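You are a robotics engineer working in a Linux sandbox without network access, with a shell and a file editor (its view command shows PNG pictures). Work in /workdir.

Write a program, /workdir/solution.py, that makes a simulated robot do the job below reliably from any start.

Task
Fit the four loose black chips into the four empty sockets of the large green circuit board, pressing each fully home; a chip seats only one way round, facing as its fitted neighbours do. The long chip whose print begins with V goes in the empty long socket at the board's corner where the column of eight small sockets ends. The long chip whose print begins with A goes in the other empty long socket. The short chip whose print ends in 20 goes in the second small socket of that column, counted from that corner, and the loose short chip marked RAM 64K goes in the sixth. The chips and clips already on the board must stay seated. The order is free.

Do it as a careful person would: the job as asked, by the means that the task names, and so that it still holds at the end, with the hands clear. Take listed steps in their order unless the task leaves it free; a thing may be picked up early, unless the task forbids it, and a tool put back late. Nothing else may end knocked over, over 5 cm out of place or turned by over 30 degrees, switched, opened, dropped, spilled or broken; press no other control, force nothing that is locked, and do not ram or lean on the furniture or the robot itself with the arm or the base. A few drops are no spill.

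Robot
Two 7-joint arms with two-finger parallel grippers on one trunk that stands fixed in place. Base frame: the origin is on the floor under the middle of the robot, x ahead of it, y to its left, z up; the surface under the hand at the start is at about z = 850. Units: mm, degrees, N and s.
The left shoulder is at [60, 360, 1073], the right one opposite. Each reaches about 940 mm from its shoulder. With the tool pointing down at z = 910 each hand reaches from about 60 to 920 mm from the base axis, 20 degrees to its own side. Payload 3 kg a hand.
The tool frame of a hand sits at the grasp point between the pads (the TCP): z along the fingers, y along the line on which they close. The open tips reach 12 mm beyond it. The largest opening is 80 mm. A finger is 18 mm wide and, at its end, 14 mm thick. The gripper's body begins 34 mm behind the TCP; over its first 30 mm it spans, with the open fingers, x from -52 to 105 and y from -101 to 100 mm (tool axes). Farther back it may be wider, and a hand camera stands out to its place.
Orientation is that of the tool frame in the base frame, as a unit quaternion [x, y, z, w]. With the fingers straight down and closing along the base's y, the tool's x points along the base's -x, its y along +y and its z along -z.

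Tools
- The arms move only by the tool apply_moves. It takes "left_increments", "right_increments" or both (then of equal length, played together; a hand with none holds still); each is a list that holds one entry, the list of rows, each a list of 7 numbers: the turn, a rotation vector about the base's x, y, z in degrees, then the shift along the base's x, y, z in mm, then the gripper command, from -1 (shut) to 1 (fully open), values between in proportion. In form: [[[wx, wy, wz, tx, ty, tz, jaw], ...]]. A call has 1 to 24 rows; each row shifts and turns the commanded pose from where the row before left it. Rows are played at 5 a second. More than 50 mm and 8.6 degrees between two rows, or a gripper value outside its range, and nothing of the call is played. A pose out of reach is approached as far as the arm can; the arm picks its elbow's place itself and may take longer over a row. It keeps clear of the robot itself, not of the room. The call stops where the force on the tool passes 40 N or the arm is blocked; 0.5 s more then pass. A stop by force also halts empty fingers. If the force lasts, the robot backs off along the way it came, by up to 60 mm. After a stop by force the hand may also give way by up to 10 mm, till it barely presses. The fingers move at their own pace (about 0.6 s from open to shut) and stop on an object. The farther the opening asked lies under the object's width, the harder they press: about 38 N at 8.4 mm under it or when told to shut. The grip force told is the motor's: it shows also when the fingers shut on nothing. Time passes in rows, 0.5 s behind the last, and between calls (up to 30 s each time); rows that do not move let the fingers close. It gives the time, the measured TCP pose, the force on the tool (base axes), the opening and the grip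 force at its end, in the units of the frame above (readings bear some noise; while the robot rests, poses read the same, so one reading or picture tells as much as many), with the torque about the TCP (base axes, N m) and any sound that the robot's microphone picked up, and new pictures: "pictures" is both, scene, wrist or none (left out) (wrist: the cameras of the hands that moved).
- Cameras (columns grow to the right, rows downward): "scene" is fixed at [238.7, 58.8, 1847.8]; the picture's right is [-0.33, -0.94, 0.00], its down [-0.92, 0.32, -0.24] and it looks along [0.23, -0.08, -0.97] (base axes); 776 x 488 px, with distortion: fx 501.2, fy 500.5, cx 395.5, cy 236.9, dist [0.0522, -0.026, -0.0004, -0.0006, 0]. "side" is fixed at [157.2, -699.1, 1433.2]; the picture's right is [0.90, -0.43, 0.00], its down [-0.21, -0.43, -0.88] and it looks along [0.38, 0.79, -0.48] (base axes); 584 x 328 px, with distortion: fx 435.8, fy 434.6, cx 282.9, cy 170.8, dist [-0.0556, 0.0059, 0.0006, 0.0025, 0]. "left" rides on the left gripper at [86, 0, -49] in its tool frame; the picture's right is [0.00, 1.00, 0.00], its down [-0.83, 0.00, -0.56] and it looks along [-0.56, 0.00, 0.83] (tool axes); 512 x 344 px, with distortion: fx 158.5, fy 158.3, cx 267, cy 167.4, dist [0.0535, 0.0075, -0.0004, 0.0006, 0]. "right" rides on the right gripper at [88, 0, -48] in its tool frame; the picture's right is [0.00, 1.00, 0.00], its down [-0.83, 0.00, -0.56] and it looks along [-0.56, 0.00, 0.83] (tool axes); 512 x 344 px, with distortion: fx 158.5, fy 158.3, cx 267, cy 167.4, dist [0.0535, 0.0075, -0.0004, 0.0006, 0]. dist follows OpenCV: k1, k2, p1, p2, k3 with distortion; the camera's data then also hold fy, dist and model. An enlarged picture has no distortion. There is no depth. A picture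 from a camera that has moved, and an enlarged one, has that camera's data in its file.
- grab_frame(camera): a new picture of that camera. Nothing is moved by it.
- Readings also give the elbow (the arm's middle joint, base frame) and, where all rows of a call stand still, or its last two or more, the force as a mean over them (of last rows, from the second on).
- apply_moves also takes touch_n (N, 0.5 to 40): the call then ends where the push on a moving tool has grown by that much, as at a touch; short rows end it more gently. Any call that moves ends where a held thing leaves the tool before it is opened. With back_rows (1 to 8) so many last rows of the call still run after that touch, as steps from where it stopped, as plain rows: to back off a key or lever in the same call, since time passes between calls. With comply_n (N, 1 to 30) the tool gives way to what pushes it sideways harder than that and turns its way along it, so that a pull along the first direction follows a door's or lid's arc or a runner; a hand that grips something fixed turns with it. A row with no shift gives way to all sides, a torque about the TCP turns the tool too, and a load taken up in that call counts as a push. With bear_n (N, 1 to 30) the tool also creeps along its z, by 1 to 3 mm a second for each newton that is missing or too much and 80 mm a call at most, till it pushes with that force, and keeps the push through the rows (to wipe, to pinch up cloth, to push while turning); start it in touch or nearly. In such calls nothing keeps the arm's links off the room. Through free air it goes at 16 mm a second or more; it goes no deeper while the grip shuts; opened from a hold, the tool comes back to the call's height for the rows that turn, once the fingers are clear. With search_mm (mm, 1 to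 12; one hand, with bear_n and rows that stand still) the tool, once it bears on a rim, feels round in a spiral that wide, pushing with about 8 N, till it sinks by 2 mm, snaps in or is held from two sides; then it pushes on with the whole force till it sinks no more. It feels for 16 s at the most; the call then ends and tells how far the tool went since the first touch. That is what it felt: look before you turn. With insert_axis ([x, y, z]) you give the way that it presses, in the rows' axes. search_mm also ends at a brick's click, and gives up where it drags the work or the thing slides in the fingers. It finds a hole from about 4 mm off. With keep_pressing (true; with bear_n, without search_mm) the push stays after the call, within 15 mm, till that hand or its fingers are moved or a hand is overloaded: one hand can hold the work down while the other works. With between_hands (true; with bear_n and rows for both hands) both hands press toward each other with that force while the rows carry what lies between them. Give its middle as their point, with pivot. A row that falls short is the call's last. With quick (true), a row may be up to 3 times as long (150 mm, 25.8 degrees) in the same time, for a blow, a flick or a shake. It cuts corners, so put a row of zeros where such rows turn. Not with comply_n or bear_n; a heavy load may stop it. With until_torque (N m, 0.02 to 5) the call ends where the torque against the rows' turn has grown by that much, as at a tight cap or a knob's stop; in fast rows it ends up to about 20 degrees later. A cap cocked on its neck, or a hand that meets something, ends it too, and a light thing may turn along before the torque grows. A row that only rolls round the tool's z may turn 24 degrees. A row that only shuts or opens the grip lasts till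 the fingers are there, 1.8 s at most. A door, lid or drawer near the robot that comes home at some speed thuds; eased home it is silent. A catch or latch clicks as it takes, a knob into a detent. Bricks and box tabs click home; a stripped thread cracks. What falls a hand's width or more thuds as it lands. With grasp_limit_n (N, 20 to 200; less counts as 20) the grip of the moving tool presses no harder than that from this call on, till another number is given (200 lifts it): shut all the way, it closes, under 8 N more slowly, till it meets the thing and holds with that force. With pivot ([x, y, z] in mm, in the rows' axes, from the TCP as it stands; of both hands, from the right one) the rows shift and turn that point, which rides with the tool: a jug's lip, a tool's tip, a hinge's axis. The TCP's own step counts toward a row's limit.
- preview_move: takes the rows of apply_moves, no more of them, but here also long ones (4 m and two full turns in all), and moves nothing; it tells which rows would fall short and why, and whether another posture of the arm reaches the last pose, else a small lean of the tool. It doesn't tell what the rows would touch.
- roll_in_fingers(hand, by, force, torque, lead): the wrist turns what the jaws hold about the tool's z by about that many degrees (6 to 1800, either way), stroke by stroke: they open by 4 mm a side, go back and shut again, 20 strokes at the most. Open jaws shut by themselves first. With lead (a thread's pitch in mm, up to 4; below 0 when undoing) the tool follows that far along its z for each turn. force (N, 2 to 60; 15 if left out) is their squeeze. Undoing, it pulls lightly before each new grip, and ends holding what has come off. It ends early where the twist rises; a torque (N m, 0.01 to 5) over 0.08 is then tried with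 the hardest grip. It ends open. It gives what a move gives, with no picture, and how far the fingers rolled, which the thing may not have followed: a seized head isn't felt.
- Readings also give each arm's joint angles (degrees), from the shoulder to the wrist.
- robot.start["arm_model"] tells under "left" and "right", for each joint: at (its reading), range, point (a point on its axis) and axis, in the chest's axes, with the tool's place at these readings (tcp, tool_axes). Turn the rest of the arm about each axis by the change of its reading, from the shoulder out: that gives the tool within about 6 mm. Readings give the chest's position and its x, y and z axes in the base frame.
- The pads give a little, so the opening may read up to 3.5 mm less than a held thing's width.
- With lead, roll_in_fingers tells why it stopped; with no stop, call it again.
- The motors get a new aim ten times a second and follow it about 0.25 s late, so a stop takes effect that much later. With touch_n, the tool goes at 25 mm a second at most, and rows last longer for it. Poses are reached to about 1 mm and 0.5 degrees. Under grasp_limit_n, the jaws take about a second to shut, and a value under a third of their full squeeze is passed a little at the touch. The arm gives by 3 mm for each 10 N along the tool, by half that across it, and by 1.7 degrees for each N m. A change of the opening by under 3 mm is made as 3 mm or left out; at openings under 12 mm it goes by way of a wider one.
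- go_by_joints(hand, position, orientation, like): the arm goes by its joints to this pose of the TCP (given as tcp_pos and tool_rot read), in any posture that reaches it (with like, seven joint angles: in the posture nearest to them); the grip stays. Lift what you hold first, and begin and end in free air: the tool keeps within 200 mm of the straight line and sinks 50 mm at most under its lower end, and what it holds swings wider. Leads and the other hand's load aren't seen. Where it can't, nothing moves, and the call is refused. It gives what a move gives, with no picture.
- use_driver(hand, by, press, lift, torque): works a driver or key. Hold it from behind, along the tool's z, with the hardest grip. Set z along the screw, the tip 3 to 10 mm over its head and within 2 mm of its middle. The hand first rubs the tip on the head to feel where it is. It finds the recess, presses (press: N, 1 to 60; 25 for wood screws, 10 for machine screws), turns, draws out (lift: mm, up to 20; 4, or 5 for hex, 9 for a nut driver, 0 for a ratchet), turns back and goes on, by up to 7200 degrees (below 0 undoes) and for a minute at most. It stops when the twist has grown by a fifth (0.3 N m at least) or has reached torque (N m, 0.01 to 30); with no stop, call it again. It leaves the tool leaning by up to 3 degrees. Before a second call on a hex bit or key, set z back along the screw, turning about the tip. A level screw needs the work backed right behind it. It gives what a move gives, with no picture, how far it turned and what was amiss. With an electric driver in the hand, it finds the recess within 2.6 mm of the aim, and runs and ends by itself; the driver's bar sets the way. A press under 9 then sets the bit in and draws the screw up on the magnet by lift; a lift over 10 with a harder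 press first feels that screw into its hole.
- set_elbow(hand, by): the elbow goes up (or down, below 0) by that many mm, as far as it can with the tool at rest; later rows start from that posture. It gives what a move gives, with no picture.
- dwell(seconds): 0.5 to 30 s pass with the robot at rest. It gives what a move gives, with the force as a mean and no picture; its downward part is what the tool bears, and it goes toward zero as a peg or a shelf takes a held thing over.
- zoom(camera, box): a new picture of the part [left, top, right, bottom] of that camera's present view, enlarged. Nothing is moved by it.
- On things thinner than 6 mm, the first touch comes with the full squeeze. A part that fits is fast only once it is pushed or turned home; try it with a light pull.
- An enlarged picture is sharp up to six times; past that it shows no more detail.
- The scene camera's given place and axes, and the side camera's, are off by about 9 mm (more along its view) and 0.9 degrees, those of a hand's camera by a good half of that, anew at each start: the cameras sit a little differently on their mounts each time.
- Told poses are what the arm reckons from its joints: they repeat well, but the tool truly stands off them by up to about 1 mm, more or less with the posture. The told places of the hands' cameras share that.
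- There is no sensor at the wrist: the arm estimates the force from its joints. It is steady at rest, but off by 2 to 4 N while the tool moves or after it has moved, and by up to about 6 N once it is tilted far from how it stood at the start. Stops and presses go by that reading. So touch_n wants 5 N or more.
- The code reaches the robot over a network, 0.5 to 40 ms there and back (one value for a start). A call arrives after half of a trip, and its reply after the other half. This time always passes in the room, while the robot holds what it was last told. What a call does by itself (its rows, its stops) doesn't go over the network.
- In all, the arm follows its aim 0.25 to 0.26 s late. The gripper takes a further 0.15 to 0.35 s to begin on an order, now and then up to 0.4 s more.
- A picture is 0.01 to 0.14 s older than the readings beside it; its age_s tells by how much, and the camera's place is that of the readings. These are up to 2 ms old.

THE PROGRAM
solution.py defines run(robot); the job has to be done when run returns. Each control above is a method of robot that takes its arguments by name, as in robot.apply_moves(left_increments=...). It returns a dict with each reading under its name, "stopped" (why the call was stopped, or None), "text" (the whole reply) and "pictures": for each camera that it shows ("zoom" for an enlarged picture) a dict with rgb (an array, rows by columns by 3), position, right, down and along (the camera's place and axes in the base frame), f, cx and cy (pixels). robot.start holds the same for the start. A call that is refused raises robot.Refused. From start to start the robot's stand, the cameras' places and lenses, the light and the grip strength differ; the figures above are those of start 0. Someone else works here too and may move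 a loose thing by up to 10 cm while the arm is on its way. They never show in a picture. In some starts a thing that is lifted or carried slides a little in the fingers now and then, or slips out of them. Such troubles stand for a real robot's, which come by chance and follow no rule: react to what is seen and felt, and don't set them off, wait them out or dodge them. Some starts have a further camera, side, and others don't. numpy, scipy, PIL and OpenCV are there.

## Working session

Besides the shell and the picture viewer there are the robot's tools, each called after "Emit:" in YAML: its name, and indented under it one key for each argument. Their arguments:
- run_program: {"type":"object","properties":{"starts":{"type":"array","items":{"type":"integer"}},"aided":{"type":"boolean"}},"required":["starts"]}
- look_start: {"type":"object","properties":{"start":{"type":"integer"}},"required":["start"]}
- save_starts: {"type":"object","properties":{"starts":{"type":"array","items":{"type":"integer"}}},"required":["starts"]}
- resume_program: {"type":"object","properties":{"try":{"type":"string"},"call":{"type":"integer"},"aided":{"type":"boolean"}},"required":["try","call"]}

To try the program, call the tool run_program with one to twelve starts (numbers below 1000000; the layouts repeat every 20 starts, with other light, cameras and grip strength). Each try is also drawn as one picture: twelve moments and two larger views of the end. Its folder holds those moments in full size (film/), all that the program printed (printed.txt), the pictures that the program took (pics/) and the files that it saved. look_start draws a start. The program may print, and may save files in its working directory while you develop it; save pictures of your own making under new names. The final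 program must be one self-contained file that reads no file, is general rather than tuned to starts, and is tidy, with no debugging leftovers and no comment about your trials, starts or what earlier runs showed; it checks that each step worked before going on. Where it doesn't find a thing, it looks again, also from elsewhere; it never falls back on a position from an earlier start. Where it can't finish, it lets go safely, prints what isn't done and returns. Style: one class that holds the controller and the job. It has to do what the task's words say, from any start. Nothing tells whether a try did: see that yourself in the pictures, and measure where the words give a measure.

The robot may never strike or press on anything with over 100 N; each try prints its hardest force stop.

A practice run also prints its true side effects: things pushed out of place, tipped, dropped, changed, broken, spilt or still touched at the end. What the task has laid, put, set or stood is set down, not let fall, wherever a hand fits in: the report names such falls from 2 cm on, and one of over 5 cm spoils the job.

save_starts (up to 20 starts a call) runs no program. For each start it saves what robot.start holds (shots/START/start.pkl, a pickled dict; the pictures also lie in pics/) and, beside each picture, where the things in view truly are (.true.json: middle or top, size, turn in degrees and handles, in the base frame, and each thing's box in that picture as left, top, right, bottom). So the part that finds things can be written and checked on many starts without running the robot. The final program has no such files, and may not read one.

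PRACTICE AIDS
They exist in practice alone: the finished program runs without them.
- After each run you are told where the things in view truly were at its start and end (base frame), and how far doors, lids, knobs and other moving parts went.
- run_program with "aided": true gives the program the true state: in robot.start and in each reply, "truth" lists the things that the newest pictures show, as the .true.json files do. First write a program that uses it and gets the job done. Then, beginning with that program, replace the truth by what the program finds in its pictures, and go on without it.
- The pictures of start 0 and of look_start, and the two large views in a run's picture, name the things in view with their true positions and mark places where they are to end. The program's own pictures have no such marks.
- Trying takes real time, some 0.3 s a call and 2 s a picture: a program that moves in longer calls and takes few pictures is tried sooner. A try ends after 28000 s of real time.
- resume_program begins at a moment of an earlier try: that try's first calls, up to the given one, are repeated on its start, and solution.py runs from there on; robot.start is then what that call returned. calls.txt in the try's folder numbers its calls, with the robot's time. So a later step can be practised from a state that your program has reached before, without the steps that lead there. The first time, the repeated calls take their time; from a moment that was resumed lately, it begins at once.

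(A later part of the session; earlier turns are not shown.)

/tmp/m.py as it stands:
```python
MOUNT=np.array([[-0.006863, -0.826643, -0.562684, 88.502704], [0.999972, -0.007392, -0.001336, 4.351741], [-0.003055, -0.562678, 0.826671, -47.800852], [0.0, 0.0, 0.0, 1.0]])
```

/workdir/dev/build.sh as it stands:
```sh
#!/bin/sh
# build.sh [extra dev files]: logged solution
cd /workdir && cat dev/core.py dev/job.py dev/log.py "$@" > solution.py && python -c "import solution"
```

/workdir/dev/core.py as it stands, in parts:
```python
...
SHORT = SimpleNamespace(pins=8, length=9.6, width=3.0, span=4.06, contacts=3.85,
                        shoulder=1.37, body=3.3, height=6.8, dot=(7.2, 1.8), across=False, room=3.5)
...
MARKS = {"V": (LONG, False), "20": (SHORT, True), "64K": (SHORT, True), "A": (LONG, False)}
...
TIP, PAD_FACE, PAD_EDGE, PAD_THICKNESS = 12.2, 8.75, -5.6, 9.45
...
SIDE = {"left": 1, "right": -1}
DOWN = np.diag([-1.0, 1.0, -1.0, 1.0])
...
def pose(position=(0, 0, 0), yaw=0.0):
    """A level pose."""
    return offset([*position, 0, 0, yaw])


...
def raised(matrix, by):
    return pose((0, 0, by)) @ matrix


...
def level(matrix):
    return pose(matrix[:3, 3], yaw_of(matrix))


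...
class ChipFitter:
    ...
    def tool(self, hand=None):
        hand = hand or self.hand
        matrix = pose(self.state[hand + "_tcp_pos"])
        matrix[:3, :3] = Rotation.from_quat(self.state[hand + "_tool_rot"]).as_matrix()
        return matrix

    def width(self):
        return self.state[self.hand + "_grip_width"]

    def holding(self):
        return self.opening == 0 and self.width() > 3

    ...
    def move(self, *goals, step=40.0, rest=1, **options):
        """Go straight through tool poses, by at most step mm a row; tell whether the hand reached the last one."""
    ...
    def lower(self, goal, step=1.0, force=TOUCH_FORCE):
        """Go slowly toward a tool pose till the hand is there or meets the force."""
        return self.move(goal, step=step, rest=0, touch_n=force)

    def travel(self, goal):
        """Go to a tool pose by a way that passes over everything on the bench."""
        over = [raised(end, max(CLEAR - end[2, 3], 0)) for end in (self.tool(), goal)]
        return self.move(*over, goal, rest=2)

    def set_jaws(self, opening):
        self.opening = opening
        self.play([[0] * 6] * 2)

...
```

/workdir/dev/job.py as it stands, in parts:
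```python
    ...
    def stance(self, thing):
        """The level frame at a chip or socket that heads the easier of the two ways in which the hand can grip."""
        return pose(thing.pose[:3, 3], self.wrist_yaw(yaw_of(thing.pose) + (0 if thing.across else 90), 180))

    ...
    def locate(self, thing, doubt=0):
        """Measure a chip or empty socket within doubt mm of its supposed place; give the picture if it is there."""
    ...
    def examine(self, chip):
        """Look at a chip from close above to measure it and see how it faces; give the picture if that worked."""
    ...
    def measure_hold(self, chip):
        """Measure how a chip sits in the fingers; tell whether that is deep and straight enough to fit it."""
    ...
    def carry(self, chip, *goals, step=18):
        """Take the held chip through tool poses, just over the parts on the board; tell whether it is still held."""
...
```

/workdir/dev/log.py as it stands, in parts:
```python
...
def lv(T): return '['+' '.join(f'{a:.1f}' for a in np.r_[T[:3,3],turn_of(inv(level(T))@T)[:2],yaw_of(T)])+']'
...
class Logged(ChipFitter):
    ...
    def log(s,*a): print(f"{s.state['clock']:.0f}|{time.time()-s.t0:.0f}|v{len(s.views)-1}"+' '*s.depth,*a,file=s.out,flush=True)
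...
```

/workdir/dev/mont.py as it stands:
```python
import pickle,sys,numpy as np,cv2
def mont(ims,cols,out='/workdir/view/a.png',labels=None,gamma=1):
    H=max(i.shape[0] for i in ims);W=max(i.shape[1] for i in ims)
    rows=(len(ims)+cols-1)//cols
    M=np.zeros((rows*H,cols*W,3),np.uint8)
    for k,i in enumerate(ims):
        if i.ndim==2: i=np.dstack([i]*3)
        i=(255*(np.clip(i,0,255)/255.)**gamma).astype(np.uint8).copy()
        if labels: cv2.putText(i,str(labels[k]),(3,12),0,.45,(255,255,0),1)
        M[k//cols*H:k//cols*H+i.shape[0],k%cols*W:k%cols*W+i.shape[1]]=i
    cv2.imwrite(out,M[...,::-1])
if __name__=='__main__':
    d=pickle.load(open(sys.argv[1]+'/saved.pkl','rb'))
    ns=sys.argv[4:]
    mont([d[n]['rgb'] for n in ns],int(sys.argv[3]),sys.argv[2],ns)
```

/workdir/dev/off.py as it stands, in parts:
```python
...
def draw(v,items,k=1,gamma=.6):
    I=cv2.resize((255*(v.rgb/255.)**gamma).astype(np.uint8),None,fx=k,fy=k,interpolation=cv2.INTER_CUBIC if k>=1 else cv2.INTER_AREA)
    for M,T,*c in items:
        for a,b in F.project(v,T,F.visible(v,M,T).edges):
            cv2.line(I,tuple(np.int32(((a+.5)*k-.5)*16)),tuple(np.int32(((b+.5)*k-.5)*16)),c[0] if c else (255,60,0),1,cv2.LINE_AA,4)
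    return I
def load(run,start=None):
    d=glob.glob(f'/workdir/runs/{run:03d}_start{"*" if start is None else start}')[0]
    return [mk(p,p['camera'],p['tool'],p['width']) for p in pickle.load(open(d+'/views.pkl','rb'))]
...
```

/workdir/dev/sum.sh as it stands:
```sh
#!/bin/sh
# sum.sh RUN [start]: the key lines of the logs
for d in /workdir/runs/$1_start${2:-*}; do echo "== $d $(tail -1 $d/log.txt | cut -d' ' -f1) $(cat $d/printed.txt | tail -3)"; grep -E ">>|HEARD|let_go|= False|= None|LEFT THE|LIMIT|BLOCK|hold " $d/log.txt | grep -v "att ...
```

View /workdir/view/a.png

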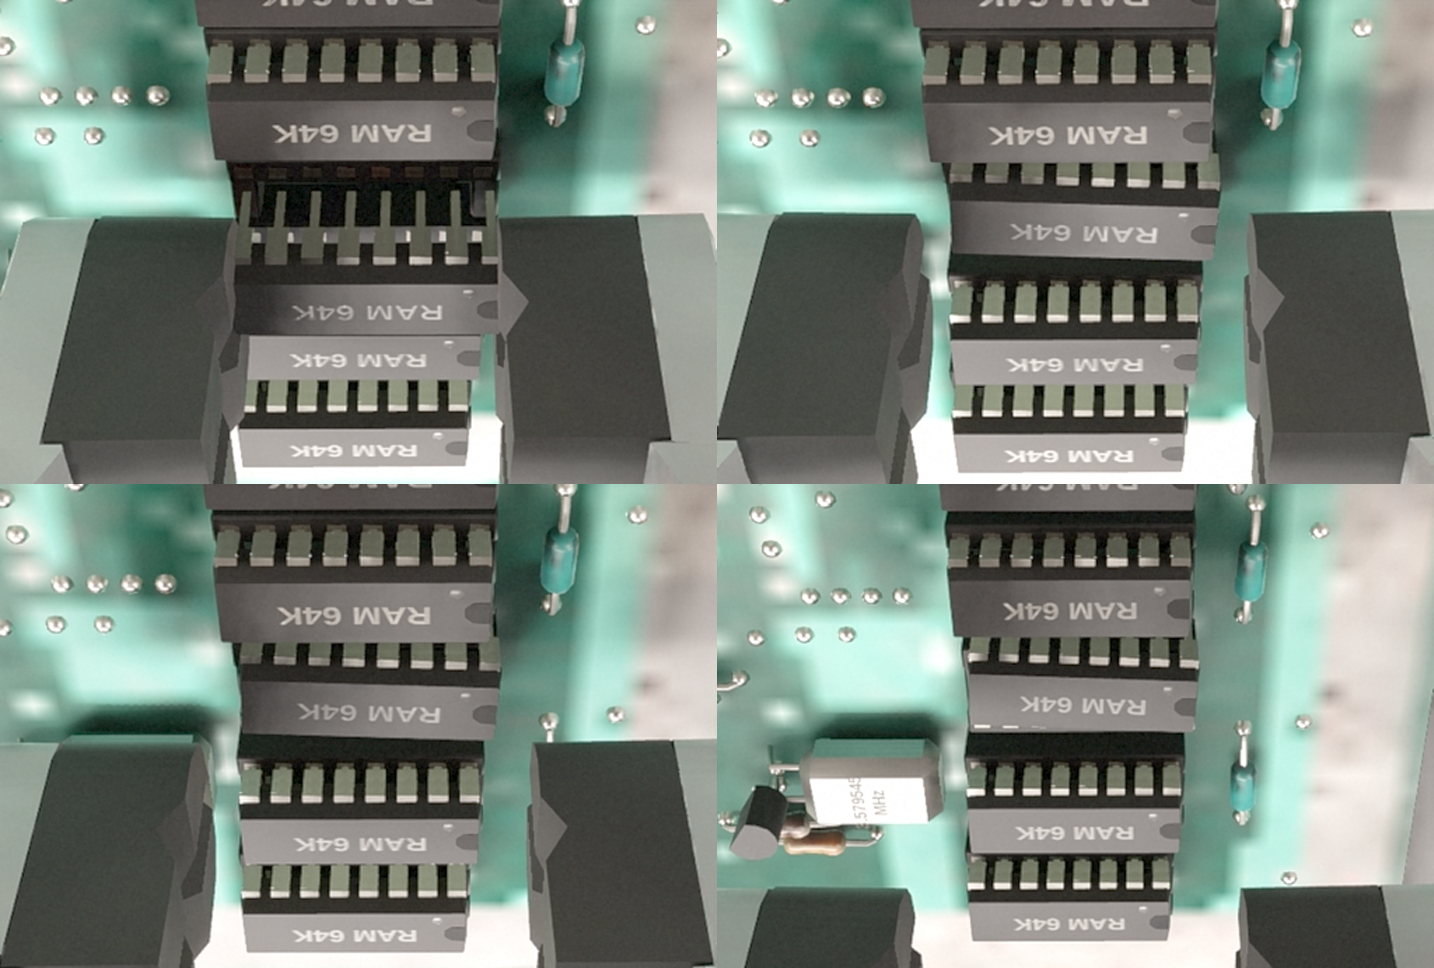

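```bash
cd /workdir && sed -n 92,102p runs/011_start5/calls.txt; cat > dev/resume.py <<'E'
class Resumed(Logged):
    def __init__(s,robot):
        robot.start['pictures']={c:robot.grab_frame(camera=c)['pictures'][c] for c in SIDE}
        super().__init__(robot)
E
cat > dev/x4.py <<'E'
class Dev(Resumed):
    def grab(s,chip,dx,depth):
        s.examine(chip)
        grip=raised(s.stance(chip),TIP-depth)@pose((dx,0,0))@DOWN
        s.opening=28; s.move(raised(grip,35),raised(grip,8)); s.lower(grip,step=2.5)
        s.locate(chip); chip.hold=inv(s.tool())@chip.pose; chip.hold[1,3]=0
        s.set_jaws(0); s.carry(chip,s.tool(),step=8); s.measure_hold(chip)
    def run(s):
        s.mount['left']=MOUNT; s.opening=0
        S=pose((720,36.1,860.6),89.9)
        s.travel(raised(S,TIP+12)@pose(yaw=-90)@DOWN)
        for dx in np.arange(-2,2.1,.33):
            g=raised(S,TIP)@pose(yaw=-90)@pose((dx,0,0))@DOWN
            s.move(raised(g,8),step=4); s.lower(raised(g,-3),step=.7,force=5)
            s.log('PROBE',f'{dx:.1f}',lv(pose((-720,-36.1,-860.6))@s.tool()@pose((0,0,TIP))@DOWN))
        s.move(raised(s.tool(),20),step=8)
        chip=SimpleNamespace(kind=SHORT,pose=pose((400.7,59.9,856.7),90),across=False,empty=False)
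        for dx in (-1.5,-.8,0,.8,1.5,.8,.8):
            s.grab(chip,dx,4.3)
            s.move(raised(s.tool(),850+6.8+2-(s.tool()@chip.hold)[2,3]),step=4)
            before=s.tool()@chip.hold; chip.pose=raised(before,-2); w=s.width()
            s.set_jaws(s.width()+5); s.locate(chip)
            s.log('FALL',dx,w,lv(inv(before)@chip.pose))
            s.move(raised(s.tool(),20),step=8)
        s.grab(chip,0,1.6)
        s.carry(chip,pose((0,55,0))@S@inv(chip.hold)); s.measure_hold(chip); s.carry(chip,S@inv(chip.hold))
        for d in [(x,0) for x in np.arange(-3,3.1,.5)]+[(0,y) for y in np.arange(-2.5,2.6,.5)]:
            if not s.holding(): break
            g=pose((*d,6.8))@S@inv(chip.hold)
            s.move(raised(g,3),step=2); s.lower(raised(g,-4),step=.7,force=5); s.measure_hold(chip)
            s.log('PIN',np.array(d),lv(pose((-720,-36.1,-860.6-6.8))@s.tool()@chip.hold))
            if s.latched: s.set_jaws(26); break
            s.move(raised(s.tool(),4),step=2,rest=0)
        s.move(raised(s.tool(),20),step=8)
E
dev/build.sh /tmp/m.py dev/resume.py dev/x4.py
```

```text
92 118.3 s apply_moves
93 120.2 s apply_moves
94 120.2 s zoom
95 122.1 s apply_moves
96 122.2 s zoom
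97 124.0 s apply_moves
98 124.0 s zoom
99 127.1 s apply_moves
100 127.1 s zoom
101 128.6 s apply_moves
102 130.3 s apply_moves
```

Emit:
resume_program:
  try: "011_start5"
  call: 97

```text
start 5: the program ran to its end; ended at 424 s after 226 calls; force stops 0; side effects: red clip was pushed out of place; red clip came off; ram is still touched; picture: runs/013_start5/film.png
truly, at the start (base frame, mm): circuit board middle [693.0, -116.0, 865.0], turned -90.0 degrees; red banana plug middle [566.0, -445.0, 855.0], turned 63.0 degrees; processor chip middle [622.0, -126.0, 861.0], turned -90.0 degrees; red test probe middle [534.0, -466.0, 856.0], turned -90.0 degrees; block battery middle [670.0, 269.0, 888.0], turned -90.0 degrees; test key middle [592.0, 230.0, 878.0], slid to -0.0 (shut 0.0, open 2.0); sound chip middle [450.0, -100.0, 854.0], turned -90.0 degrees; black banana plug middle [638.0, -445.0, 855.0], turned 82.0 degrees; black test probe middle [606.0, -466.0, 856.0], turned -90.0 degrees; memory chip tester middle [618.0, 260.0, 872.0], turned -90.0 degrees; eraser timer dial middle [724.0, 338.0, 884.0], turned to 0.0 degrees (shut 0.0, open 270.0); eraser start key middle [732.0, 384.0, 909.0], slid to -0.0 (shut 0.0, open 2.0); display chip middle [622.0, -63.0, 861.0], turned -90.0 degrees; block battery middle [652.0, 336.0, 858.0], turned -6.0 degrees; brass wool tip cleaner middle [695.0, -472.0, 864.0], turned -90.0 degrees; windowed chip middle [591.0, 378.0, 859.0], turned -87.0 degrees
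truly, at the end (base frame, mm): circuit board middle [683.0, -115.0, 865.0], turned -87.0 degrees; U11 memory chip middle [698.0, 48.0, 885.0], turned -90.0 degrees; U10 memory chip middle [714.0, 39.0, 861.0], turned -87.0 degrees; U12 memory chip middle [687.0, 38.0, 861.0], turned -87.0 degrees; U9 memory chip middle [727.0, 39.0, 861.0], turned -87.0 degrees; U13 memory chip middle [674.0, 37.0, 861.0], turned -87.0 degrees; U14 memory chip middle [661.0, 36.0, 861.0], turned -87.0 degrees; spare memory chip middle [649.0, 36.0, 861.0], turned -86.0 degrees; U16 memory chip middle [636.0, 35.0, 861.0], turned -87.0 degrees; board power switch middle [782.0, 56.0, 867.0], turned to -0.0 degrees (shut 0.0, open 22.0); red crocodile clip middle [683.0, -39.0, 864.0], turned -135.0 degrees; round power plug middle [801.0, 27.0, 866.0], turned -87.0 degrees; channel switch middle [786.0, -2.0, 862.0], slid to 0.0 (shut 0.0, open 4.0); video chip middle [605.0, -2.0, 861.0], turned -86.0 degrees; red jumper lead middle [812.0, 112.0, 856.0]; display chip middle [609.0, -66.0, 861.0], turned -87.0 degrees
truly, parts that move: test key slides from 0 (shut) to 2 (open) mm: -0 at the start, -0 to -0 on the way, -0 at the end; eraser timer dial turns from 0 (shut) to 270 (open) degrees: 0 at the start, 0 to 0 on the way, 0 at the end; eraser start key slides from 0 (shut) to 2 (open) mm: -0 at the start, -0 to -0 on the way, -0 at the end; colour trimmer turns from 0 (shut) to 240 (open) degrees: 40 at the start, 40 to 40 on the way, 40 at the end; board power switch turns from 0 (shut) to 22 (open) degrees: -0 at the start, -0 to -0 on the way, -0 at the end; channel switch slides from 0 (shut) to 4 (open) mm: 0 at the start, 0 to 0 on the way, 0 at the end
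```

```bash
cd /workdir && grep -E "PROBE|FALL|PIN|HEARD|LEFT" runs/013*/log.txt | sed -E 's/ +/ /g; s/\|[0-9]+\|/|/' | cut -c1-120; echo; head -42 runs/013*/log.txt | grep -E " 5 \[" | sed -E 's/ +/ /g; s/\|[0-9]+\|/|/' | cut -c1-120
```

```text
130|v-1 PROBE -2.0 [-1.6 0.4 3.7 -0.2 0.0 0.0]
134|v-1 PROBE -1.7 [-1.7 0.3 4.2 -0.2 0.0 0.0]
137|v-1 PROBE -1.3 [-1.2 -0.4 3.9 0.3 0.1 -0.1]
141|v-1 PROBE -1.0 [-1.7 0.5 3.8 -0.2 -0.0 -0.1]
146|v-1 PROBE -0.7 [0.5 -0.5 1.0 -0.6 -0.0 -0.1]
150|v-1 PROBE -0.3 [-0.0 0.0 1.0 -0.5 -0.0 -0.2]
151|v-1 play l 3 [720.0 36.8 880.3 0.6 0.2 -0.3] F [0.1, 0.5, 0.3] w 0.0 HEARD pop
155|v-1 PROBE -0.0 [-0.0 0.3 -3.2 0.2 0.2 0.1]
160|v-1 PROBE 0.3 [0.2 0.2 -1.3 -0.2 -0.1 -0.3]
164|v-1 PROBE 0.6 [0.4 -0.4 3.9 0.3 -0.0 0.2]
167|v-1 PROBE 1.0 [1.5 0.4 4.0 -0.3 -0.0 -0.2]
171|v-1 PROBE 1.3 [1.1 0.0 4.0 0.2 0.2 -0.2]
175|v-1 PROBE 1.6 [1.9 -0.2 3.9 -0.3 0.1 -0.2]
179|v-1 PROBE 2.0 [1.9 -0.7 3.7 0.3 -0.3 0.2]
192|v3 FALL -1.5 18.4 [-0.1 0.0 -1.2 -0.2 -0.3 0.3]
204|v7 FALL -0.8 18.6 [0.0 0.2 -2.1 0.0 -0.3 0.4]
216|v11 FALL 0 18.4 [-0.0 -0.0 -1.6 -0.0 -0.2 0.1]
228|v15 FALL 0.8 18.4 [0.0 0.2 -1.6 0.3 -0.3 0.4]
240|v19 FALL 1.5 18.4 [-0.0 0.1 -1.8 -0.0 -0.2 0.4]
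252|v23 FALL 0.8 18.4 [-0.1 0.2 -1.7 -0.0 -0.2 0.3]
264|v27 FALL 0.8 18.4 [0.1 0.1 -2.4 0.0 -0.1 0.1]
284|v32 PIN [-3. 0.] [-2.9 1.0 -1.2 -0.5 -0.9 91.0]
289|v33 PIN [-2.5 0. ] [-1.9 -0.5 -0.6 -10.0 1.1 88.3]
294|v34 PIN [-2. 0.] [-1.4 0.1 -1.3 2.9 0.7 89.4]
299|v35 PIN [-1.5 0. ] [-2.4 -0.3 -0.5 -10.9 0.5 89.7]
304|v36 PIN [-1. 0.] [-2.1 -0.4 -1.2 -4.6 -0.1 89.8]
309|v37 PIN [-0.5 0. ] [-5.3 2.6 0.8 -1.1 0.6 89.6]
313|v38 PIN [0. 0.] [-6.9 4.0 0.5 -2.0 0.6 90.6]
319|v39 PIN [0.5 0. ] [-10.5 5.2 0.2 1.8 0.7 91.5]
323|v40 PIN [1. 0.] [-9.4 4.7 -1.1 2.4 -0.3 90.0]
328|v41 PIN [1.5 0. ] [-0.3 0.2 3.4 -5.6 0.3 89.6]
335|v42 PIN [2. 0.] [-9.8 5.1 -0.9 -8.4 0.3 89.9]
342|v43 PIN [2.5 0. ] [-22.5 13.3 -0.4 -3.8 0.1 90.3]
352|v44 PIN [3. 0.] [-25.8 13.6 -0.5 -2.1 -0.0 90.2]
360|v45 PIN [ 0. -2.5] [-25.3 11.7 0.9 4.8 0.8 90.8]
364|v46 PIN [ 0. -2.] [-19.6 7.1 2.6 4.7 0.2 90.0]
370|v47 PIN [ 0. -1.5] [-6.8 1.5 4.0 -4.2 0.3 89.8]
375|v48 PIN [ 0. -1.] [-9.4 4.4 4.4 9.3 0.1 90.6]
381|v49 PIN [ 0. -0.5] [-0.7 0.1 1.9 -6.9 -0.0 89.5]
384|v50 PIN [0. 0.] [-0.6 0.1 3.0 -5.9 0.0 89.9]
389|v51 PIN [0. 0.5] [-5.6 2.9 3.6 -4.3 -0.1 89.7]
396|v52 PIN [0. 1.] [-13.0 6.8 -1.0 -7.6 0.9 89.7]
404|v53 PIN [0. 1.5] [-22.5 11.6 -0.2 -3.7 0.2 90.6]
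414|v54 PIN [0. 2.] [-24.0 12.6 -0.9 1.7 0.6 92.9]
422|v55 PIN [0. 2.5] [-20.5 11.5 -1.1 3.0 0.3 90.5]

130|v-1 play l 16 5 [718.4 36.5 876.5 -0.2 0.0 0.0] F [-1.1, -0.7, 1.3] w 0.0 F CHANGED BY AS MUCH AS WAS AS 
134|v-1 play l 16 5 [718.3 36.4 877.0 -0.2 0.0 0.0] F [-1.4, -0.5, 1.4] w 0.0 F CHANGED BY AS MUCH AS WAS AS 
137|v-1 play l 16 5 [718.8 35.6 876.7 0.3 0.1 -0.1] F [-1.4, -0.4, 2.0] w 0.0 F CHANGED BY AS MUCH AS WAS AS 
141|v-1 play l 16 5 [718.3 36.6 876.6 -0.2 -0.0 -0.1] F [-1.1, 0.3, 2.1] w 0.0 F CHANGED BY AS MUCH AS WAS AS 
146|v-1 play l 16 5 [720.5 35.7 873.8 -0.6 -0.0 -0.1] F [-0.8, 1.5, 3.1] w 0.0 F CHANGED BY AS MUCH AS WAS AS 
150|v-1 play l 16 5 [720.0 36.2 873.8 -0.5 -0.0 -0.2] F [-0.7, 0.6, 3.0] w 0.0 F CHANGED BY AS MUCH AS WAS AS 
155|v-1 play l 16 5 [720.0 36.4 869.6 0.2 0.2 0.1] F [-1.7, 0.2, 3.4] w 0.0 
160|v-1 play l 14 5 [720.2 36.3 871.5 -0.2 -0.1 -0.3] F [-1.5, 0.9, 1.7] w 0.0 F CHANGED BY AS MUCH AS WAS AS 
164|v-1 play l 16 5 [720.4 35.6 876.7 0.3 -0.0 0.2] F [-1.7, -0.5, 1.4] w 0.0 F CHANGED BY AS MUCH AS WAS AS 
167|v-1 play l 17 5 [721.5 36.6 876.8 -0.3 -0.0 -0.2] F [-1.2, -0.6, 1.4] w 0.0 F CHANGED BY AS MUCH AS WAS AS 
171|v-1 play l 16 5 [721.1 36.1 876.8 0.2 0.2 -0.2] F [-1.0, 0.1, 1.7] w 0.0 F CHANGED BY AS MUCH AS WAS AS 
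175|v-1 play l 16 5 [721.9 36.0 876.7 -0.3 0.1 -0.2] F [-1.6, -0.8, 1.3] w 0.0 F CHANGED BY AS MUCH AS WAS AS 
179|v-1 play l 16 5 [721.8 35.3 876.5 0.3 -0.3 0.2] F [-0.9, -0.5, 2.0] w 0.0 F CHANGED BY AS MUCH AS WAS AS 
```

```bash
cd /workdir
ls runs/013*/film; awk -F'|' '$1>=143 && $1<=161 || $1>=275 && $1<=330' runs/013*/log.txt | grep -E "play|hold" | sed -E 's/ +/ /g; s/\|[0-9]+\|/|/; s/F CHANGED.*/T/' | cut -c1-100 | head -50; cat > /tmp/a.py <<'E'
exec(open('/workdir/dev/off.py').read())
a=load(13,5)
mont([draw(a[i],[],.75) for i in range(32,44)],4)
E
python /tmp/a.py
```

```text
00_0s.png
01_29s.png
02_54s.png
03_82s.png
04_106s.png
05_127s.png
06_160s.png
07_189s.png
08_233s.png
09_289s.png
10_342s.png
11_424s.png
146|v-1 play l 16 5 [720.5 35.7 873.8 -0.6 -0.0 -0.1] F [-0.8, 1.5, 3.1] w 0.0 T
147|v-1 play l 3 [718.7 36.7 880.4 0.8 -0.3 -0.2] F [-1.0, 1.2, 0.6] w 0.0 
150|v-1 play l 16 5 [720.0 36.2 873.8 -0.5 -0.0 -0.2] F [-0.7, 0.6, 3.0] w 0.0 T
151|v-1 play l 3 [720.0 36.8 880.3 0.6 0.2 -0.3] F [0.1, 0.5, 0.3] w 0.0 HEARD pop
155|v-1 play l 16 5 [720.0 36.4 869.6 0.2 0.2 0.1] F [-1.7, 0.2, 3.4] w 0.0 
156|v-1 play l 4 [719.9 36.2 879.3 -0.2 -0.3 0.1] F [-1.8, 0.3, 0.7] w 0.0 
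160|v-1 play l 14 5 [720.2 36.3 871.5 -0.2 -0.1 -0.3] F [-1.5, 0.9, 1.7] w 0.0 T
161|v-1 play l 4 [720.6 36.0 880.9 0.3 0.0 -0.3] F [-1.4, 0.2, 0.0] w 0.0 
278|v30 play l 20 [719.9 90.3 887.5 -0.2 0.2 -0.1] F [-1.9, -0.2, 0.2] w 18.4 
278|v31 hold True [-0.4 0.0 -10.4 -0.1 -0.3 89.8] q0.93
280|v31 play l 6 [720.3 36.0 887.0 -0.2 0.2 0.5] F [-0.9, 0.7, 1.0] w 18.4 
281|v31 play l 5 [717.4 35.4 881.2 -0.2 0.2 -0.1] F [0.2, 0.9, 0.9] w 18.4 
284|v31 play l 11 5 [717.5 37.1 876.6 -0.2 0.2 -0.1] F [-0.2, 0.4, 2.2] w 18.4 T
284|v32 hold True [-0.4 0.1 -10.4 -0.8 -1.2 91.2] q0.71
285|v32 play l 3 [717.5 36.9 879.9 -0.2 0.2 -0.1] F [-0.6, 0.5, 0.7] w 18.4 
286|v32 play l 2 [717.5 35.9 880.7 -1.0 0.6 -1.2] F [-1.0, 0.7, 1.2] w 18.4 
289|v32 play l 10 5 [719.2 35.7 876.3 -1.0 0.6 -1.2] F [-0.7, 1.1, 2.0] w 18.4 T
289|v33 hold False [-1.0 0.0 -9.5 -10.6 0.1 89.4] q0.76
290|v33 play l 3 [718.2 35.7 879.8 -1.0 0.6 -1.2] F [-1.1, 1.1, 0.1] w 18.4 
291|v33 play l 3 [721.1 36.4 879.7 -0.0 11.0 0.7] F [-1.5, 0.2, 0.6] w 18.4 
294|v33 play l 11 5 [720.8 36.2 875.2 0.0 10.4 0.2] F [-1.1, 0.6, 1.8] w 18.4 T
294|v34 hold True [-0.5 0.0 -9.3 -7.5 0.5 89.1] q0.75
296|v34 play l 3 [721.1 36.5 879.0 0.0 10.4 0.2] F [-1.6, 0.6, 0.6] w 18.4 
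296|v34 play l 2 [720.5 35.7 879.4 0.6 7.4 0.7] F [-1.4, -0.2, 0.8] w 18.4 
299|v34 play l 10 5 [720.8 35.7 874.8 0.6 7.4 0.6] F [-1.1, 0.2, 1.6] w 18.4 T
299|v35 hold False [-2.1 0.1 -8.2 -18.4 1.0 89.1] q0.72
300|v35 play l 3 [720.0 36.0 878.2 0.5 7.4 1.2] F [-1.2, 0.1, 0.2] w 18.4 
301|v35 play l 3 [723.4 36.0 878.1 1.6 18.4 0.8] F [-1.5, 1.7, 1.5] w 18.4 
304|v35 play l 11 5 [723.4 35.4 874.8 1.5 18.4 0.8] F [-1.4, 1.3, 1.8] w 18.4 T
304|v36 hold True [-2.4 0.1 -9.9 -23.0 1.1 89.1] q0.82
305|v36 play l 3 [723.7 35.5 878.6 1.5 18.4 0.8] F [-1.4, 2.3, 0.6] w 18.4 
306|v36 play l 2 [723.7 35.4 878.5 1.3 19.3 0.7] F [-1.5, 2.1, 1.3] w 18.4 
309|v36 play l 11 5 [719.7 38.5 874.7 0.9 20.8 0.6] F [2.0, 0.8, 2.6] w 18.4 
309|v37 hold True [-2.3 0.1 -7.9 -21.9 1.1 88.8] q0.70
310|v37 play l 3 [719.6 38.5 876.5 0.9 20.9 0.6] F [0.6, 1.2, 1.2] w 18.4 
311|v37 play l 5 [718.2 39.6 876.9 1.5 21.3 1.5] F [0.9, 0.8, 2.2] w 18.4 
313|v37 play l 16 5 [718.0 39.9 874.4 1.5 21.3 1.5] F [0.0, 0.8, 1.9] w 18.6 T
313|v38 hold True [-2.2 0.1 -7.9 -23.3 1.7 89.0] q0.60
314|v38 play l 3 [717.7 39.8 877.6 1.5 21.4 1.5] F [0.3, 0.7, 0.9] w 18.6 
316|v38 play l 6 [716.2 40.7 877.4 1.4 21.8 0.9] F [1.8, 0.9, 2.1] w 18.6 
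319|v38 play l 19 5 [714.3 40.9 874.0 1.6 22.4 0.9] F [-2.3, 1.1, 3.6] w 18.6 T
319|v39 hold True [-2.0 0.2 -7.7 -20.6 2.4 90.3] q0.67
320|v39 play l 3 [714.0 41.1 878.3 1.6 22.4 0.9] F [-1.6, 0.7, 0.9] w 18.6 
321|v39 play l 8 [714.4 41.0 877.8 1.6 22.2 0.9] F [-1.4, 0.5, 1.3] w 18.6 
323|v39 play l 22 5 [715.7 40.4 874.7 2.1 21.5 0.8] F [-1.0, 0.9, 1.6] w 18.6 
323|v40 hold True [-1.7 0.1 -9.7 -19.2 1.5 89.4] q0.86
324|v40 play l 3 [715.4 40.3 879.6 2.1 21.5 0.8] F [-0.9, -0.6, 1.3] w 18.6 
326|v40 play l 7 [724.8 36.1 879.0 1.7 18.7 0.4] F [-2.4, 0.9, 3.2] w 18.4 
328|v40 play l 11 5 [725.1 36.0 879.0 1.7 18.7 0.4] F [-2.5, 0.5, 2.6] w 18.4 T
328|v41 hold False [-2.5 0.1 -9.5 -24.3 1.7 89.2] q0.75
```

View /workdir/view/a.png

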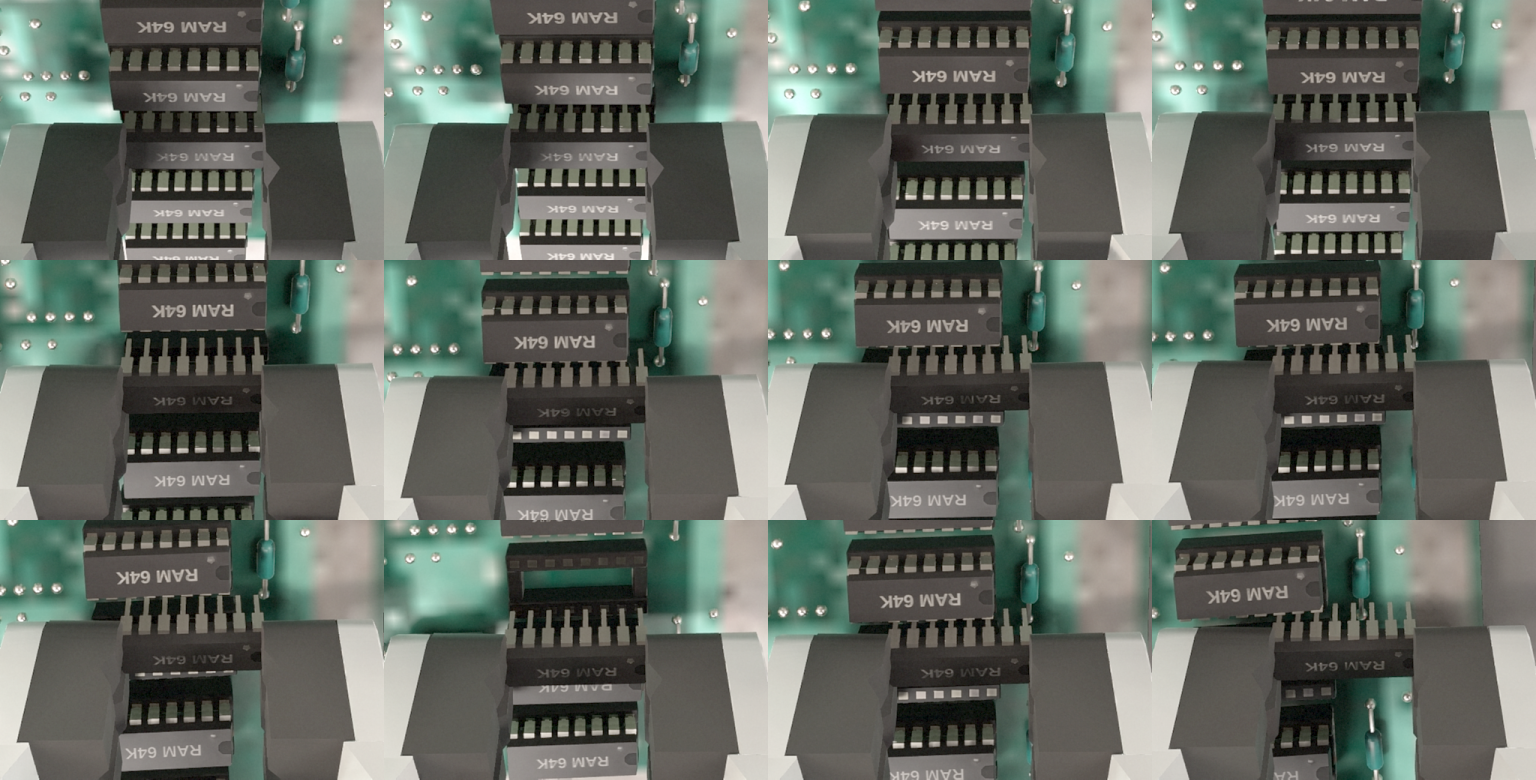

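```bash
cd /workdir && cat > dev/rel.py <<'E'
import sys,re,glob,numpy as np
np.set_printoptions(precision=1,suppress=True,linewidth=200,floatmode='fixed',sign=' ')
def vs(l): return [np.array(x.split(),float) for x in re.findall(r'\[([-\d. ]+)\]',l)]
for d in sorted(sum((glob.glob(f'/workdir/runs/{r}_start*') for r in sys.argv[2:]),[])):
    L=open(d+'/log.txt').read().split('\n')
    for i,l in enumerate(L):
        if '>> attempt' in l: mark=l.split()[-1]
        if ' let_go' in l and abs(vs(l)[0][:2]).max()<5 and mark in sys.argv[1].split(','):
            S=[vs(x)[0] for x in L[:i] if ' locate' in x][-1]
            tool=vs(L[i-1])[0]
            out=[];best=None
            for x in L[i:]:
                if '>> attempt' in x: break
                if ' fit ' in x:
                    q=float(x.split(',')[-1])
                    if best is None or q>best[0]: best=(q,vs(x)[1])
                if ' locate' in x:
                    e=best[1]-S; a=np.radians(S[5]); c,s=np.cos(a),np.sin(a)
                    out.append(np.array([c*e[0]+s*e[1],-s*e[0]+c*e[1],e[2],(e[5]+90)%180-90])); best=None
                if 'HEARD' in x: out.append('snap@'+x.split()[4])
            print(d[-7:].split('t')[-1].rjust(2),mark.ljust(3),vs(l)[0][[0,1,2,5]],'->',*out)
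E
python dev/rel.py 20,64K 010 011; echo;  python dev/rel.py V,A 010 011
```

```text
 0 20  [-0.0  0.0  9.1 -0.1] -> [ 0.2 -0.1  3.5  0.1] snap@6
 0 64K [-0.4 -0.1  7.8 -0.0] -> [-0.1 -0.0  3.9 -0.2] snap@6
 1 20  [ 0.3 -0.3  8.5  0.4] -> [ 0.6 -0.6  3.8  0.5] snap@6
 1 64K [ 0.1 -0.4  8.8  0.3] -> [ 0.1 -0.4  3.2 -0.1] snap@6
10 20  [ 0.0 -0.8  8.1 -0.1] -> [ 0.4  0.1  3.8 -0.1] snap@6 [ 0.3 -0.3  4.3 -0.2]
10 64K [-0.5 -0.4  8.3  0.1] -> [ 0.3 -0.2  3.9  0.3] snap@6 [-0.1 -0.2  4.4  0.1]
11 20  [ 0.3 -0.2  8.9 -0.0] -> [ 0.4 -0.2  3.8  0.3] snap@6 [ 0.1 -0.3  4.3  0.4]
11 64K [-0.2  0.1  8.5  0.1] -> [-1.1 -0.2  4.0 -0.1] snap@6 [-0.2 -0.5  4.1  0.1]
 2 20  [ 0.3 -0.2  8.7 -0.2] -> [ 0.4  0.4  4.2 -0.1] snap@6 [-0.1 -0.1  4.6  0.0]
 2 64K [ 0.6 -0.5  8.9 -0.2] -> [ 0.7 -0.4  4.2 -0.3] snap@6 [ 0.1 -0.5  4.3 -0.5]
 3 20  [-0.2  0.1  8.8  0.0] -> [ 0.4  0.5  3.9 -2.9] snap@6 [ 0.0 -0.2  4.1 -2.6]
 3 64K [-0.3 -0.4  8.0 -0.0] -> [-0.2 -0.1  3.7 -0.2] snap@6 [ 0.1 -0.4  3.7 -0.5]
 4 20  [ 0.3  0.1  8.3 -0.1] -> [ 0.3  0.2  4.0 -0.2] snap@6 [ 0.2 -0.1  4.4 -0.2]
 4 64K [ 0.0 -0.0  7.8 -0.0] -> [ 0.1  0.5  4.2 -0.2] snap@6 [-0.4 -0.3  4.0  0.0]
 5 20  [ 0.2 -0.4  8.6  0.4] -> [ 0.2 -0.2  3.4  0.6] snap@6 [ 0.2 -0.6  3.7  0.4]
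 5 64K [ 0.4 -0.1  8.3 -0.1] -> [ 0.4  2.6  3.7  0.0]
 5 64K [ 0.2  0.1  7.2  0.2] -> [ 0.3  0.2  3.3 -0.1] snap@6 [ 0.1 -0.6  3.5  0.0]
 6 20  [ 0.2 -0.1  8.8 -0.1] -> [ 0.5  0.3  3.9 -0.2] snap@6 [ 0.1 -0.5  4.1 -0.2]
 6 64K [-0.0  0.2  7.5  0.2] -> [-0.3  0.1  4.0 -0.2] snap@6 [-0.1 -0.7  4.5 -0.1]
 7 20  [ 0.1 -0.1  9.1  0.2] -> [-0.2  0.1  3.5  0.6] snap@6 [-0.3 -0.2  4.1  0.4]
 7 64K [ 0.1  0.4  7.8  0.0] -> [ 0.2  1.2  4.0  0.0] snap@6 [ 0.1 -0.5  4.0 -0.4]
 8 20  [-0.1 -0.3  8.2  0.1] -> [ 0.1  0.2  4.5  0.0] snap@6 [ 0.0 -0.4  4.4  0.0]
 8 64K [-0.6 -0.2  7.6  0.1] -> [-0.1  0.2  4.1 -0.1] snap@6 [ 0.0 -0.3  4.6  0.0]
 9 20  [ 0.2 -0.8  8.7  0.2] -> [ 0.9  4.7  3.8 -0.3]
 9 64K [-0.3  0.4  8.7  0.1] -> [ 1.1  0.5  3.8  1.8] snap@6 [ 0.5 -0.6  3.5  1.4]

 0 V   [ 0.0  0.2  5.8 -0.0] -> [ 0.2  0.0  4.2  0.5] snap@28
 0 A   [ 0.1 -0.1  4.4 -0.1] -> [-0.6 -0.3  4.9 -0.1] snap@6
 1 V   [-0.2 -0.3  5.2  0.1] -> [ 0.5 -0.5  4.1  0.0] snap@28
 1 A   [ 0.4  0.5  5.5 -0.0] -> [-0.4 -0.2  4.4 -0.1] snap@28
10 V   [ 0.2 -0.4  5.2  0.0] -> [ 0.5 -0.5  4.4  0.1] snap@6 [-0.2 -0.6  4.9  0.0]
10 A   [ 0.1 -0.2  4.8  0.2] -> [-0.2 -0.5  4.3  0.3] snap@6 [ 0.2 -0.1  5.1  0.3]
11 V   [-0.4 -0.1  4.9  0.2] -> [ 0.3 -0.3  4.2  0.1] snap@28 [-0.2 -0.4  4.7  0.1]
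11 A   [ 0.9  0.1  3.9 -0.0] -> [-0.4 -0.8  5.2  0.0]
 2 V   [ 0.4 -0.0  4.4  0.5] -> [ 0.7 -0.2  4.2  0.6] snap@28 [ 0.0 -0.3  4.6  0.6]
 2 A   [ 0.1 -0.0  3.9  0.2] -> [-0.4 -0.0  5.1 -0.2] snap@28 [ 0.2 -0.5  5.3 -0.2]
 3 V   [-0.3  0.3  4.9 -0.0] -> [ 0.9  0.0  4.3  0.1] snap@6 [-0.2 -0.6  4.5  0.0]
 4 V   [ 0.4  0.1  5.1 -0.2] -> [ 0.8 -0.2  4.3 -0.8] snap@6 [-0.2 -0.6  5.0 -0.7]
 4 A   [-0.6  0.3  5.2  0.4] -> [-1.4 -0.0  4.3  0.6] snap@28 [ 0.0 -0.5  4.5  0.6]
 5 V   [ 0.2 -0.9  6.7 -0.1] -> [ 0.0 -1.1  4.3  0.7] snap@6 [-0.2 -0.3  4.4  0.6]
 5 A   [-0.0 -0.1  4.4 -0.0] -> [-0.8 -0.3  4.6  0.2] snap@28 [ 0.1 -0.5  4.7  0.2]
 6 V   [ 0.5 -0.5  5.1  0.2] -> [ 1.3 -0.7  4.2 -0.4] snap@28 [ 0.0 -0.6  4.5 -0.5]
 6 A   [ 0.2  0.3  5.6  0.1] -> [ 0.1  0.7  4.2 -1.2] snap@6 [ 0.2 -0.1  4.6 -1.1]
 7 V   [ 0.4 -0.7  5.6 -0.2] -> [ 1.7 -0.6  4.4  0.2] snap@6 [-0.3 -0.6  4.5  0.1]
 7 A   [ 0.5  0.2  5.2  0.1] -> [ 0.0 -0.0  4.5 -0.1] snap@6 [ 0.2 -0.1  4.9 -0.1]
 8 V   [-0.7 -0.3  6.4  0.2] -> [ 0.5  0.0  4.6  0.2] snap@28 [ 0.1 -0.4  5.1  0.2]
 8 A   [-0.1  0.0  4.7  0.1] -> [ 0.2 -0.1  4.2  0.1]
 9 V   [ 0.2 -0.2  4.9 -0.2] -> [ 1.0 -0.9  4.4 -0.5] snap@28 [-0.5 -0.6  4.7 -0.5]
 9 A   [ 0.1 -0.3  6.6 -0.1] -> [ 0.4 -0.5  3.6  0.6] snap@28 [ 0.6 -0.1  4.3  0.5]
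```

```bash
cd /workdir && sed -i "s/'->',\*out)/'F',L[i-1].split('F [')[1].split(']')[0].split()[-1],(vs(L[i+1])[0]-tool)[:5],'->',*out[:NOUT])/; s/^def vs/NOUT=1\ndef vs/" dev/rel.py && python dev/rel.py 20,64K 010 011
```

```text
 0 20  [-0.0  0.0  9.1 -0.1] F -0.8 [ 0.3 -0.1  0.0  0.0  0.0] -> [ 0.2 -0.1  3.5  0.1]
 0 64K [-0.4 -0.1  7.8 -0.0] F -0.8 [ 0.0  0.0 -0.1  0.0  0.0] -> [-0.1 -0.0  3.9 -0.2]
 1 20  [ 0.3 -0.3  8.5  0.4] F 2.1 [ 0.1  0.0  0.0  0.0  0.0] -> [ 0.6 -0.6  3.8  0.5]
 1 64K [ 0.1 -0.4  8.8  0.3] F 1.9 [ 0.0  0.1 -1.0 -0.2  0.0] -> [ 0.1 -0.4  3.2 -0.1]
10 20  [ 0.0 -0.8  8.1 -0.1] F -0.4 [-0.4  0.1  0.0  0.0  0.0] -> [ 0.4  0.1  3.8 -0.1]
10 64K [-0.5 -0.4  8.3  0.1] F 0.5 [ 0.1  0.2 -0.4  0.0  0.1] -> [ 0.3 -0.2  3.9  0.3]
11 20  [ 0.3 -0.2  8.9 -0.0] F 3.0 [ 0.1 -0.1 -1.1  0.4  0.2] -> [ 0.4 -0.2  3.8  0.3]
11 64K [-0.2  0.1  8.5  0.1] F 2.2 [-0.2  0.1 -0.9  0.0  0.0] -> [-1.1 -0.2  4.0 -0.1]
 2 20  [ 0.3 -0.2  8.7 -0.2] F 0.7 [-0.3  0.4 -0.8  0.0  0.1] -> [ 0.4  0.4  4.2 -0.1]
 2 64K [ 0.6 -0.5  8.9 -0.2] F 1.7 [ 0.1 -0.3 -1.2  0.0  0.0] -> [ 0.7 -0.4  4.2 -0.3]
 3 20  [-0.2  0.1  8.8  0.0] F 3.5 [-0.1  0.0  0.0  0.0  0.0] -> [ 0.4  0.5  3.9 -2.9]
 3 64K [-0.3 -0.4  8.0 -0.0] F 2.4 [ 0.0  0.0  0.0  0.0  0.0] -> [-0.2 -0.1  3.7 -0.2]
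 4 20  [ 0.3  0.1  8.3 -0.1] F 1.8 [ 0.0  0.0  0.0  0.0  0.0] -> [ 0.3  0.2  4.0 -0.2]
 4 64K [ 0.0 -0.0  7.8 -0.0] F 0.3 [ 0.2  0.3  0.2  0.4  0.0] -> [ 0.1  0.5  4.2 -0.2]
 5 20  [ 0.2 -0.4  8.6  0.4] F 1.9 [ 0.0  0.0 -0.1  0.0  0.1] -> [ 0.2 -0.2  3.4  0.6]
 5 64K [ 0.4 -0.1  8.3 -0.1] F 2.6 [ 0.0  0.1 -0.4 -0.1  0.5] -> [ 0.4  2.6  3.7  0.0]
 5 64K [ 0.2  0.1  7.2  0.2] F 0.4 [ 0.0  0.0  0.1  0.0  0.0] -> [ 0.3  0.2  3.3 -0.1]
 6 20  [ 0.2 -0.1  8.8 -0.1] F 0.2 [ 0.0  0.0  0.0  0.0  0.0] -> [ 0.5  0.3  3.9 -0.2]
 6 64K [-0.0  0.2  7.5  0.2] F 0.0 [ 0.1  0.0  0.2  0.3  0.2] -> [-0.3  0.1  4.0 -0.2]
 7 20  [ 0.1 -0.1  9.1  0.2] F -0.1 [ 0.0  0.0 -0.1  0.0  0.0] -> [-0.2  0.1  3.5  0.6]
 7 64K [ 0.1  0.4  7.8  0.0] F -0.1 [ 0.0  0.1 -0.1  0.0  0.0] -> [ 0.2  1.2  4.0  0.0]
 8 20  [-0.1 -0.3  8.2  0.1] F 1.4 [ 0.0  0.1  0.0  0.0  0.0] -> [ 0.1  0.2  4.5  0.0]
 8 64K [-0.6 -0.2  7.6  0.1] F 0.5 [ 0.0  0.1  0.1 -0.4  0.3] -> [-0.1  0.2  4.1 -0.1]
 9 20  [ 0.2 -0.8  8.7  0.2] F 3.0 [ 0.1  0.1 -1.2  0.2  0.5] -> [ 0.9  4.7  3.8 -0.3]
 9 64K [-0.3  0.4  8.7  0.1] F 1.0 [ 0.0  0.0  0.2  0.4 -0.2] -> [ 1.1  0.5  3.8  1.8]
```

```bash
cd /workdir
awk -F'|' '$1>=160 && $1<=172 || $1>=191 && $1<=200' runs/011_start9/log.txt | sed -E 's/ +/ /g; s/\|[0-9]+\|/|/' | grep -v play | cut -c1-150; for s in 4 10; do dev/sum.sh 011 $s | grep -E "==|LEFT|>>|None|pick|set_on|hold False"; done; grep -h "notch_sign" runs/01[01]*/log.txt | awk '{printf "%.1f\n", ($NF<0?-$NF:$NF)}' | sort | uniq -c | tr '\n' ';'
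```

```text
160|v41 fit S[718.8 87.3 863.6 0.3 0.4 91.4] = [719.9 86.7 863.3 -0.4 1.8 91.0],0.96
160|v41 fit S[718.8 87.3 863.6 0.3 0.4 91.4] = [719.9 86.7 863.3 -0.4 1.8 91.0],0.96
160|v41 fit S[718.8 87.3 863.6 0.3 0.4 91.4] = [713.2 86.6 864.7 -13.3 6.5 89.0],0.53
160|v41 locate S[718.8 87.3 863.6 0.3 0.4 91.4],6 = view
160|v41 notch_sign = 0.9294536
160|v41 in_socket 64K = True
160|v41 attempt 64K = None
160|v41 >> attempt A
169|v42 fit L[657.5 -142.2 862.0 0.0 0.0 89.9] = [657.4 -141.3 859.2 -0.1 0.8 89.9],0.41
169|v42 fit L[657.5 -142.2 862.0 0.0 0.0 89.9] = [655.3 -142.8 860.4 0.1 -0.5 89.9],1.00
169|v42 locate L[657.5 -142.2 862.0 0.0 0.0 89.9],6 = view
171|v43 fit L[623.9 -140.9 864.4 0.0 0.0 89.9] = [621.9 -138.8 861.7 -0.2 1.7 89.9],0.78
171|v43 locate L[623.9 -140.9 864.4 0.0 0.0 89.9],6 = view
171|v43 notch_sign = -0.55409956
171|v43 measure_socket L[657.5 -142.2 862.0 0.0 0.0 89.9] = True
191|v46 lay_down A = None
191|v46 attempt A = None
191|v46 >> attempt A
197|v47 fit L[655.3 -142.8 860.4 0.0 0.0 -90.1] = [655.3 -142.8 860.6 -0.0 0.6 -90.1],0.99
197|v47 fit L[655.3 -142.8 860.4 0.0 0.0 -90.1] = [655.3 -142.8 860.6 -0.0 0.6 -90.1],0.99
197|v47 locate L[655.3 -142.8 860.4 0.0 0.0 -90.1],6 = view
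199|v48 fit L[621.9 -138.8 864.6 0.0 0.0 -90.1] = [621.9 -141.3 860.9 -1.3 0.3 -90.0],0.75
199|v48 locate L[621.9 -138.8 864.6 0.0 0.0 -90.1],6 = view
199|v48 notch_sign = -0.7396321
199|v48 measure_socket L[655.3 -142.8 860.4 0.0 0.0 -90.1] = True
== /workdir/runs/011_start4 252|487|v58 
12|v5 >> attempt V
58|v14 play l 10 [514.4 2.2 884.8 0.2 0.2 -90.1] w 0.0 THE HELD THING LEFT THE TOOL; 
58|v14 set_on_socket V = False
58|v14 >> attempt V
94|v23 >> attempt 20
133|v32 >> attempt 64K
148|v37 play l 22 [453.5 91.0 884.7 0.0 0.5 0.1] w 0.0 THE HELD THING LEFT THE TOOL; 
148|v37 set_on_socket 64K = False
148|v37 >> attempt 64K
156|v40 locate S[453.5 91.0 856.8 0.0 0.0 89.8],6 = None
158|v41 locate S[453.5 91.0 856.8 0.0 0.0 89.8],6 = None
203|v49 >> attempt A
== /workdir/runs/011_start10 269|498|v61 
12|v5 >> attempt V
80|v18 >> attempt 20
119|v27 >> attempt 64K
135|v32 play l 22 [369.4 92.0 884.2 -0.2 0.5 -0.3] w 0.0 THE HELD THING LEFT THE TOOL; 
135|v32 set_on_socket 64K = False
135|v32 >> attempt 64K
144|v35 locate S[369.4 92.0 856.8 0.0 0.0 88.9],6 = None
146|v36 locate S[369.4 92.0 856.8 0.0 0.0 88.9],6 = None
167|v40 play l 21 [479.8 92.4 885.3 0.2 0.3 0.2] w 0.0 THE HELD THING LEFT THE TOOL; 
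167|v40 set_on_socket 64K = False
167|v40 >> attempt 64K
175|v43 locate S[479.8 92.4 856.8 0.0 0.0 90.2],6 = None
177|v44 locate S[479.8 92.4 856.8 0.0 0.0 90.2],6 = None
221|v52 >> attempt A
     17 0.0;      1 0.1;      1 0.2;      1 0.4;      2 0.6;     82 0.7;     46 0.8;     37 0.9;     27 1.0;      3 1.1;      8 1.2;     20 1.3;     25 1.4;      4 1.5;
```

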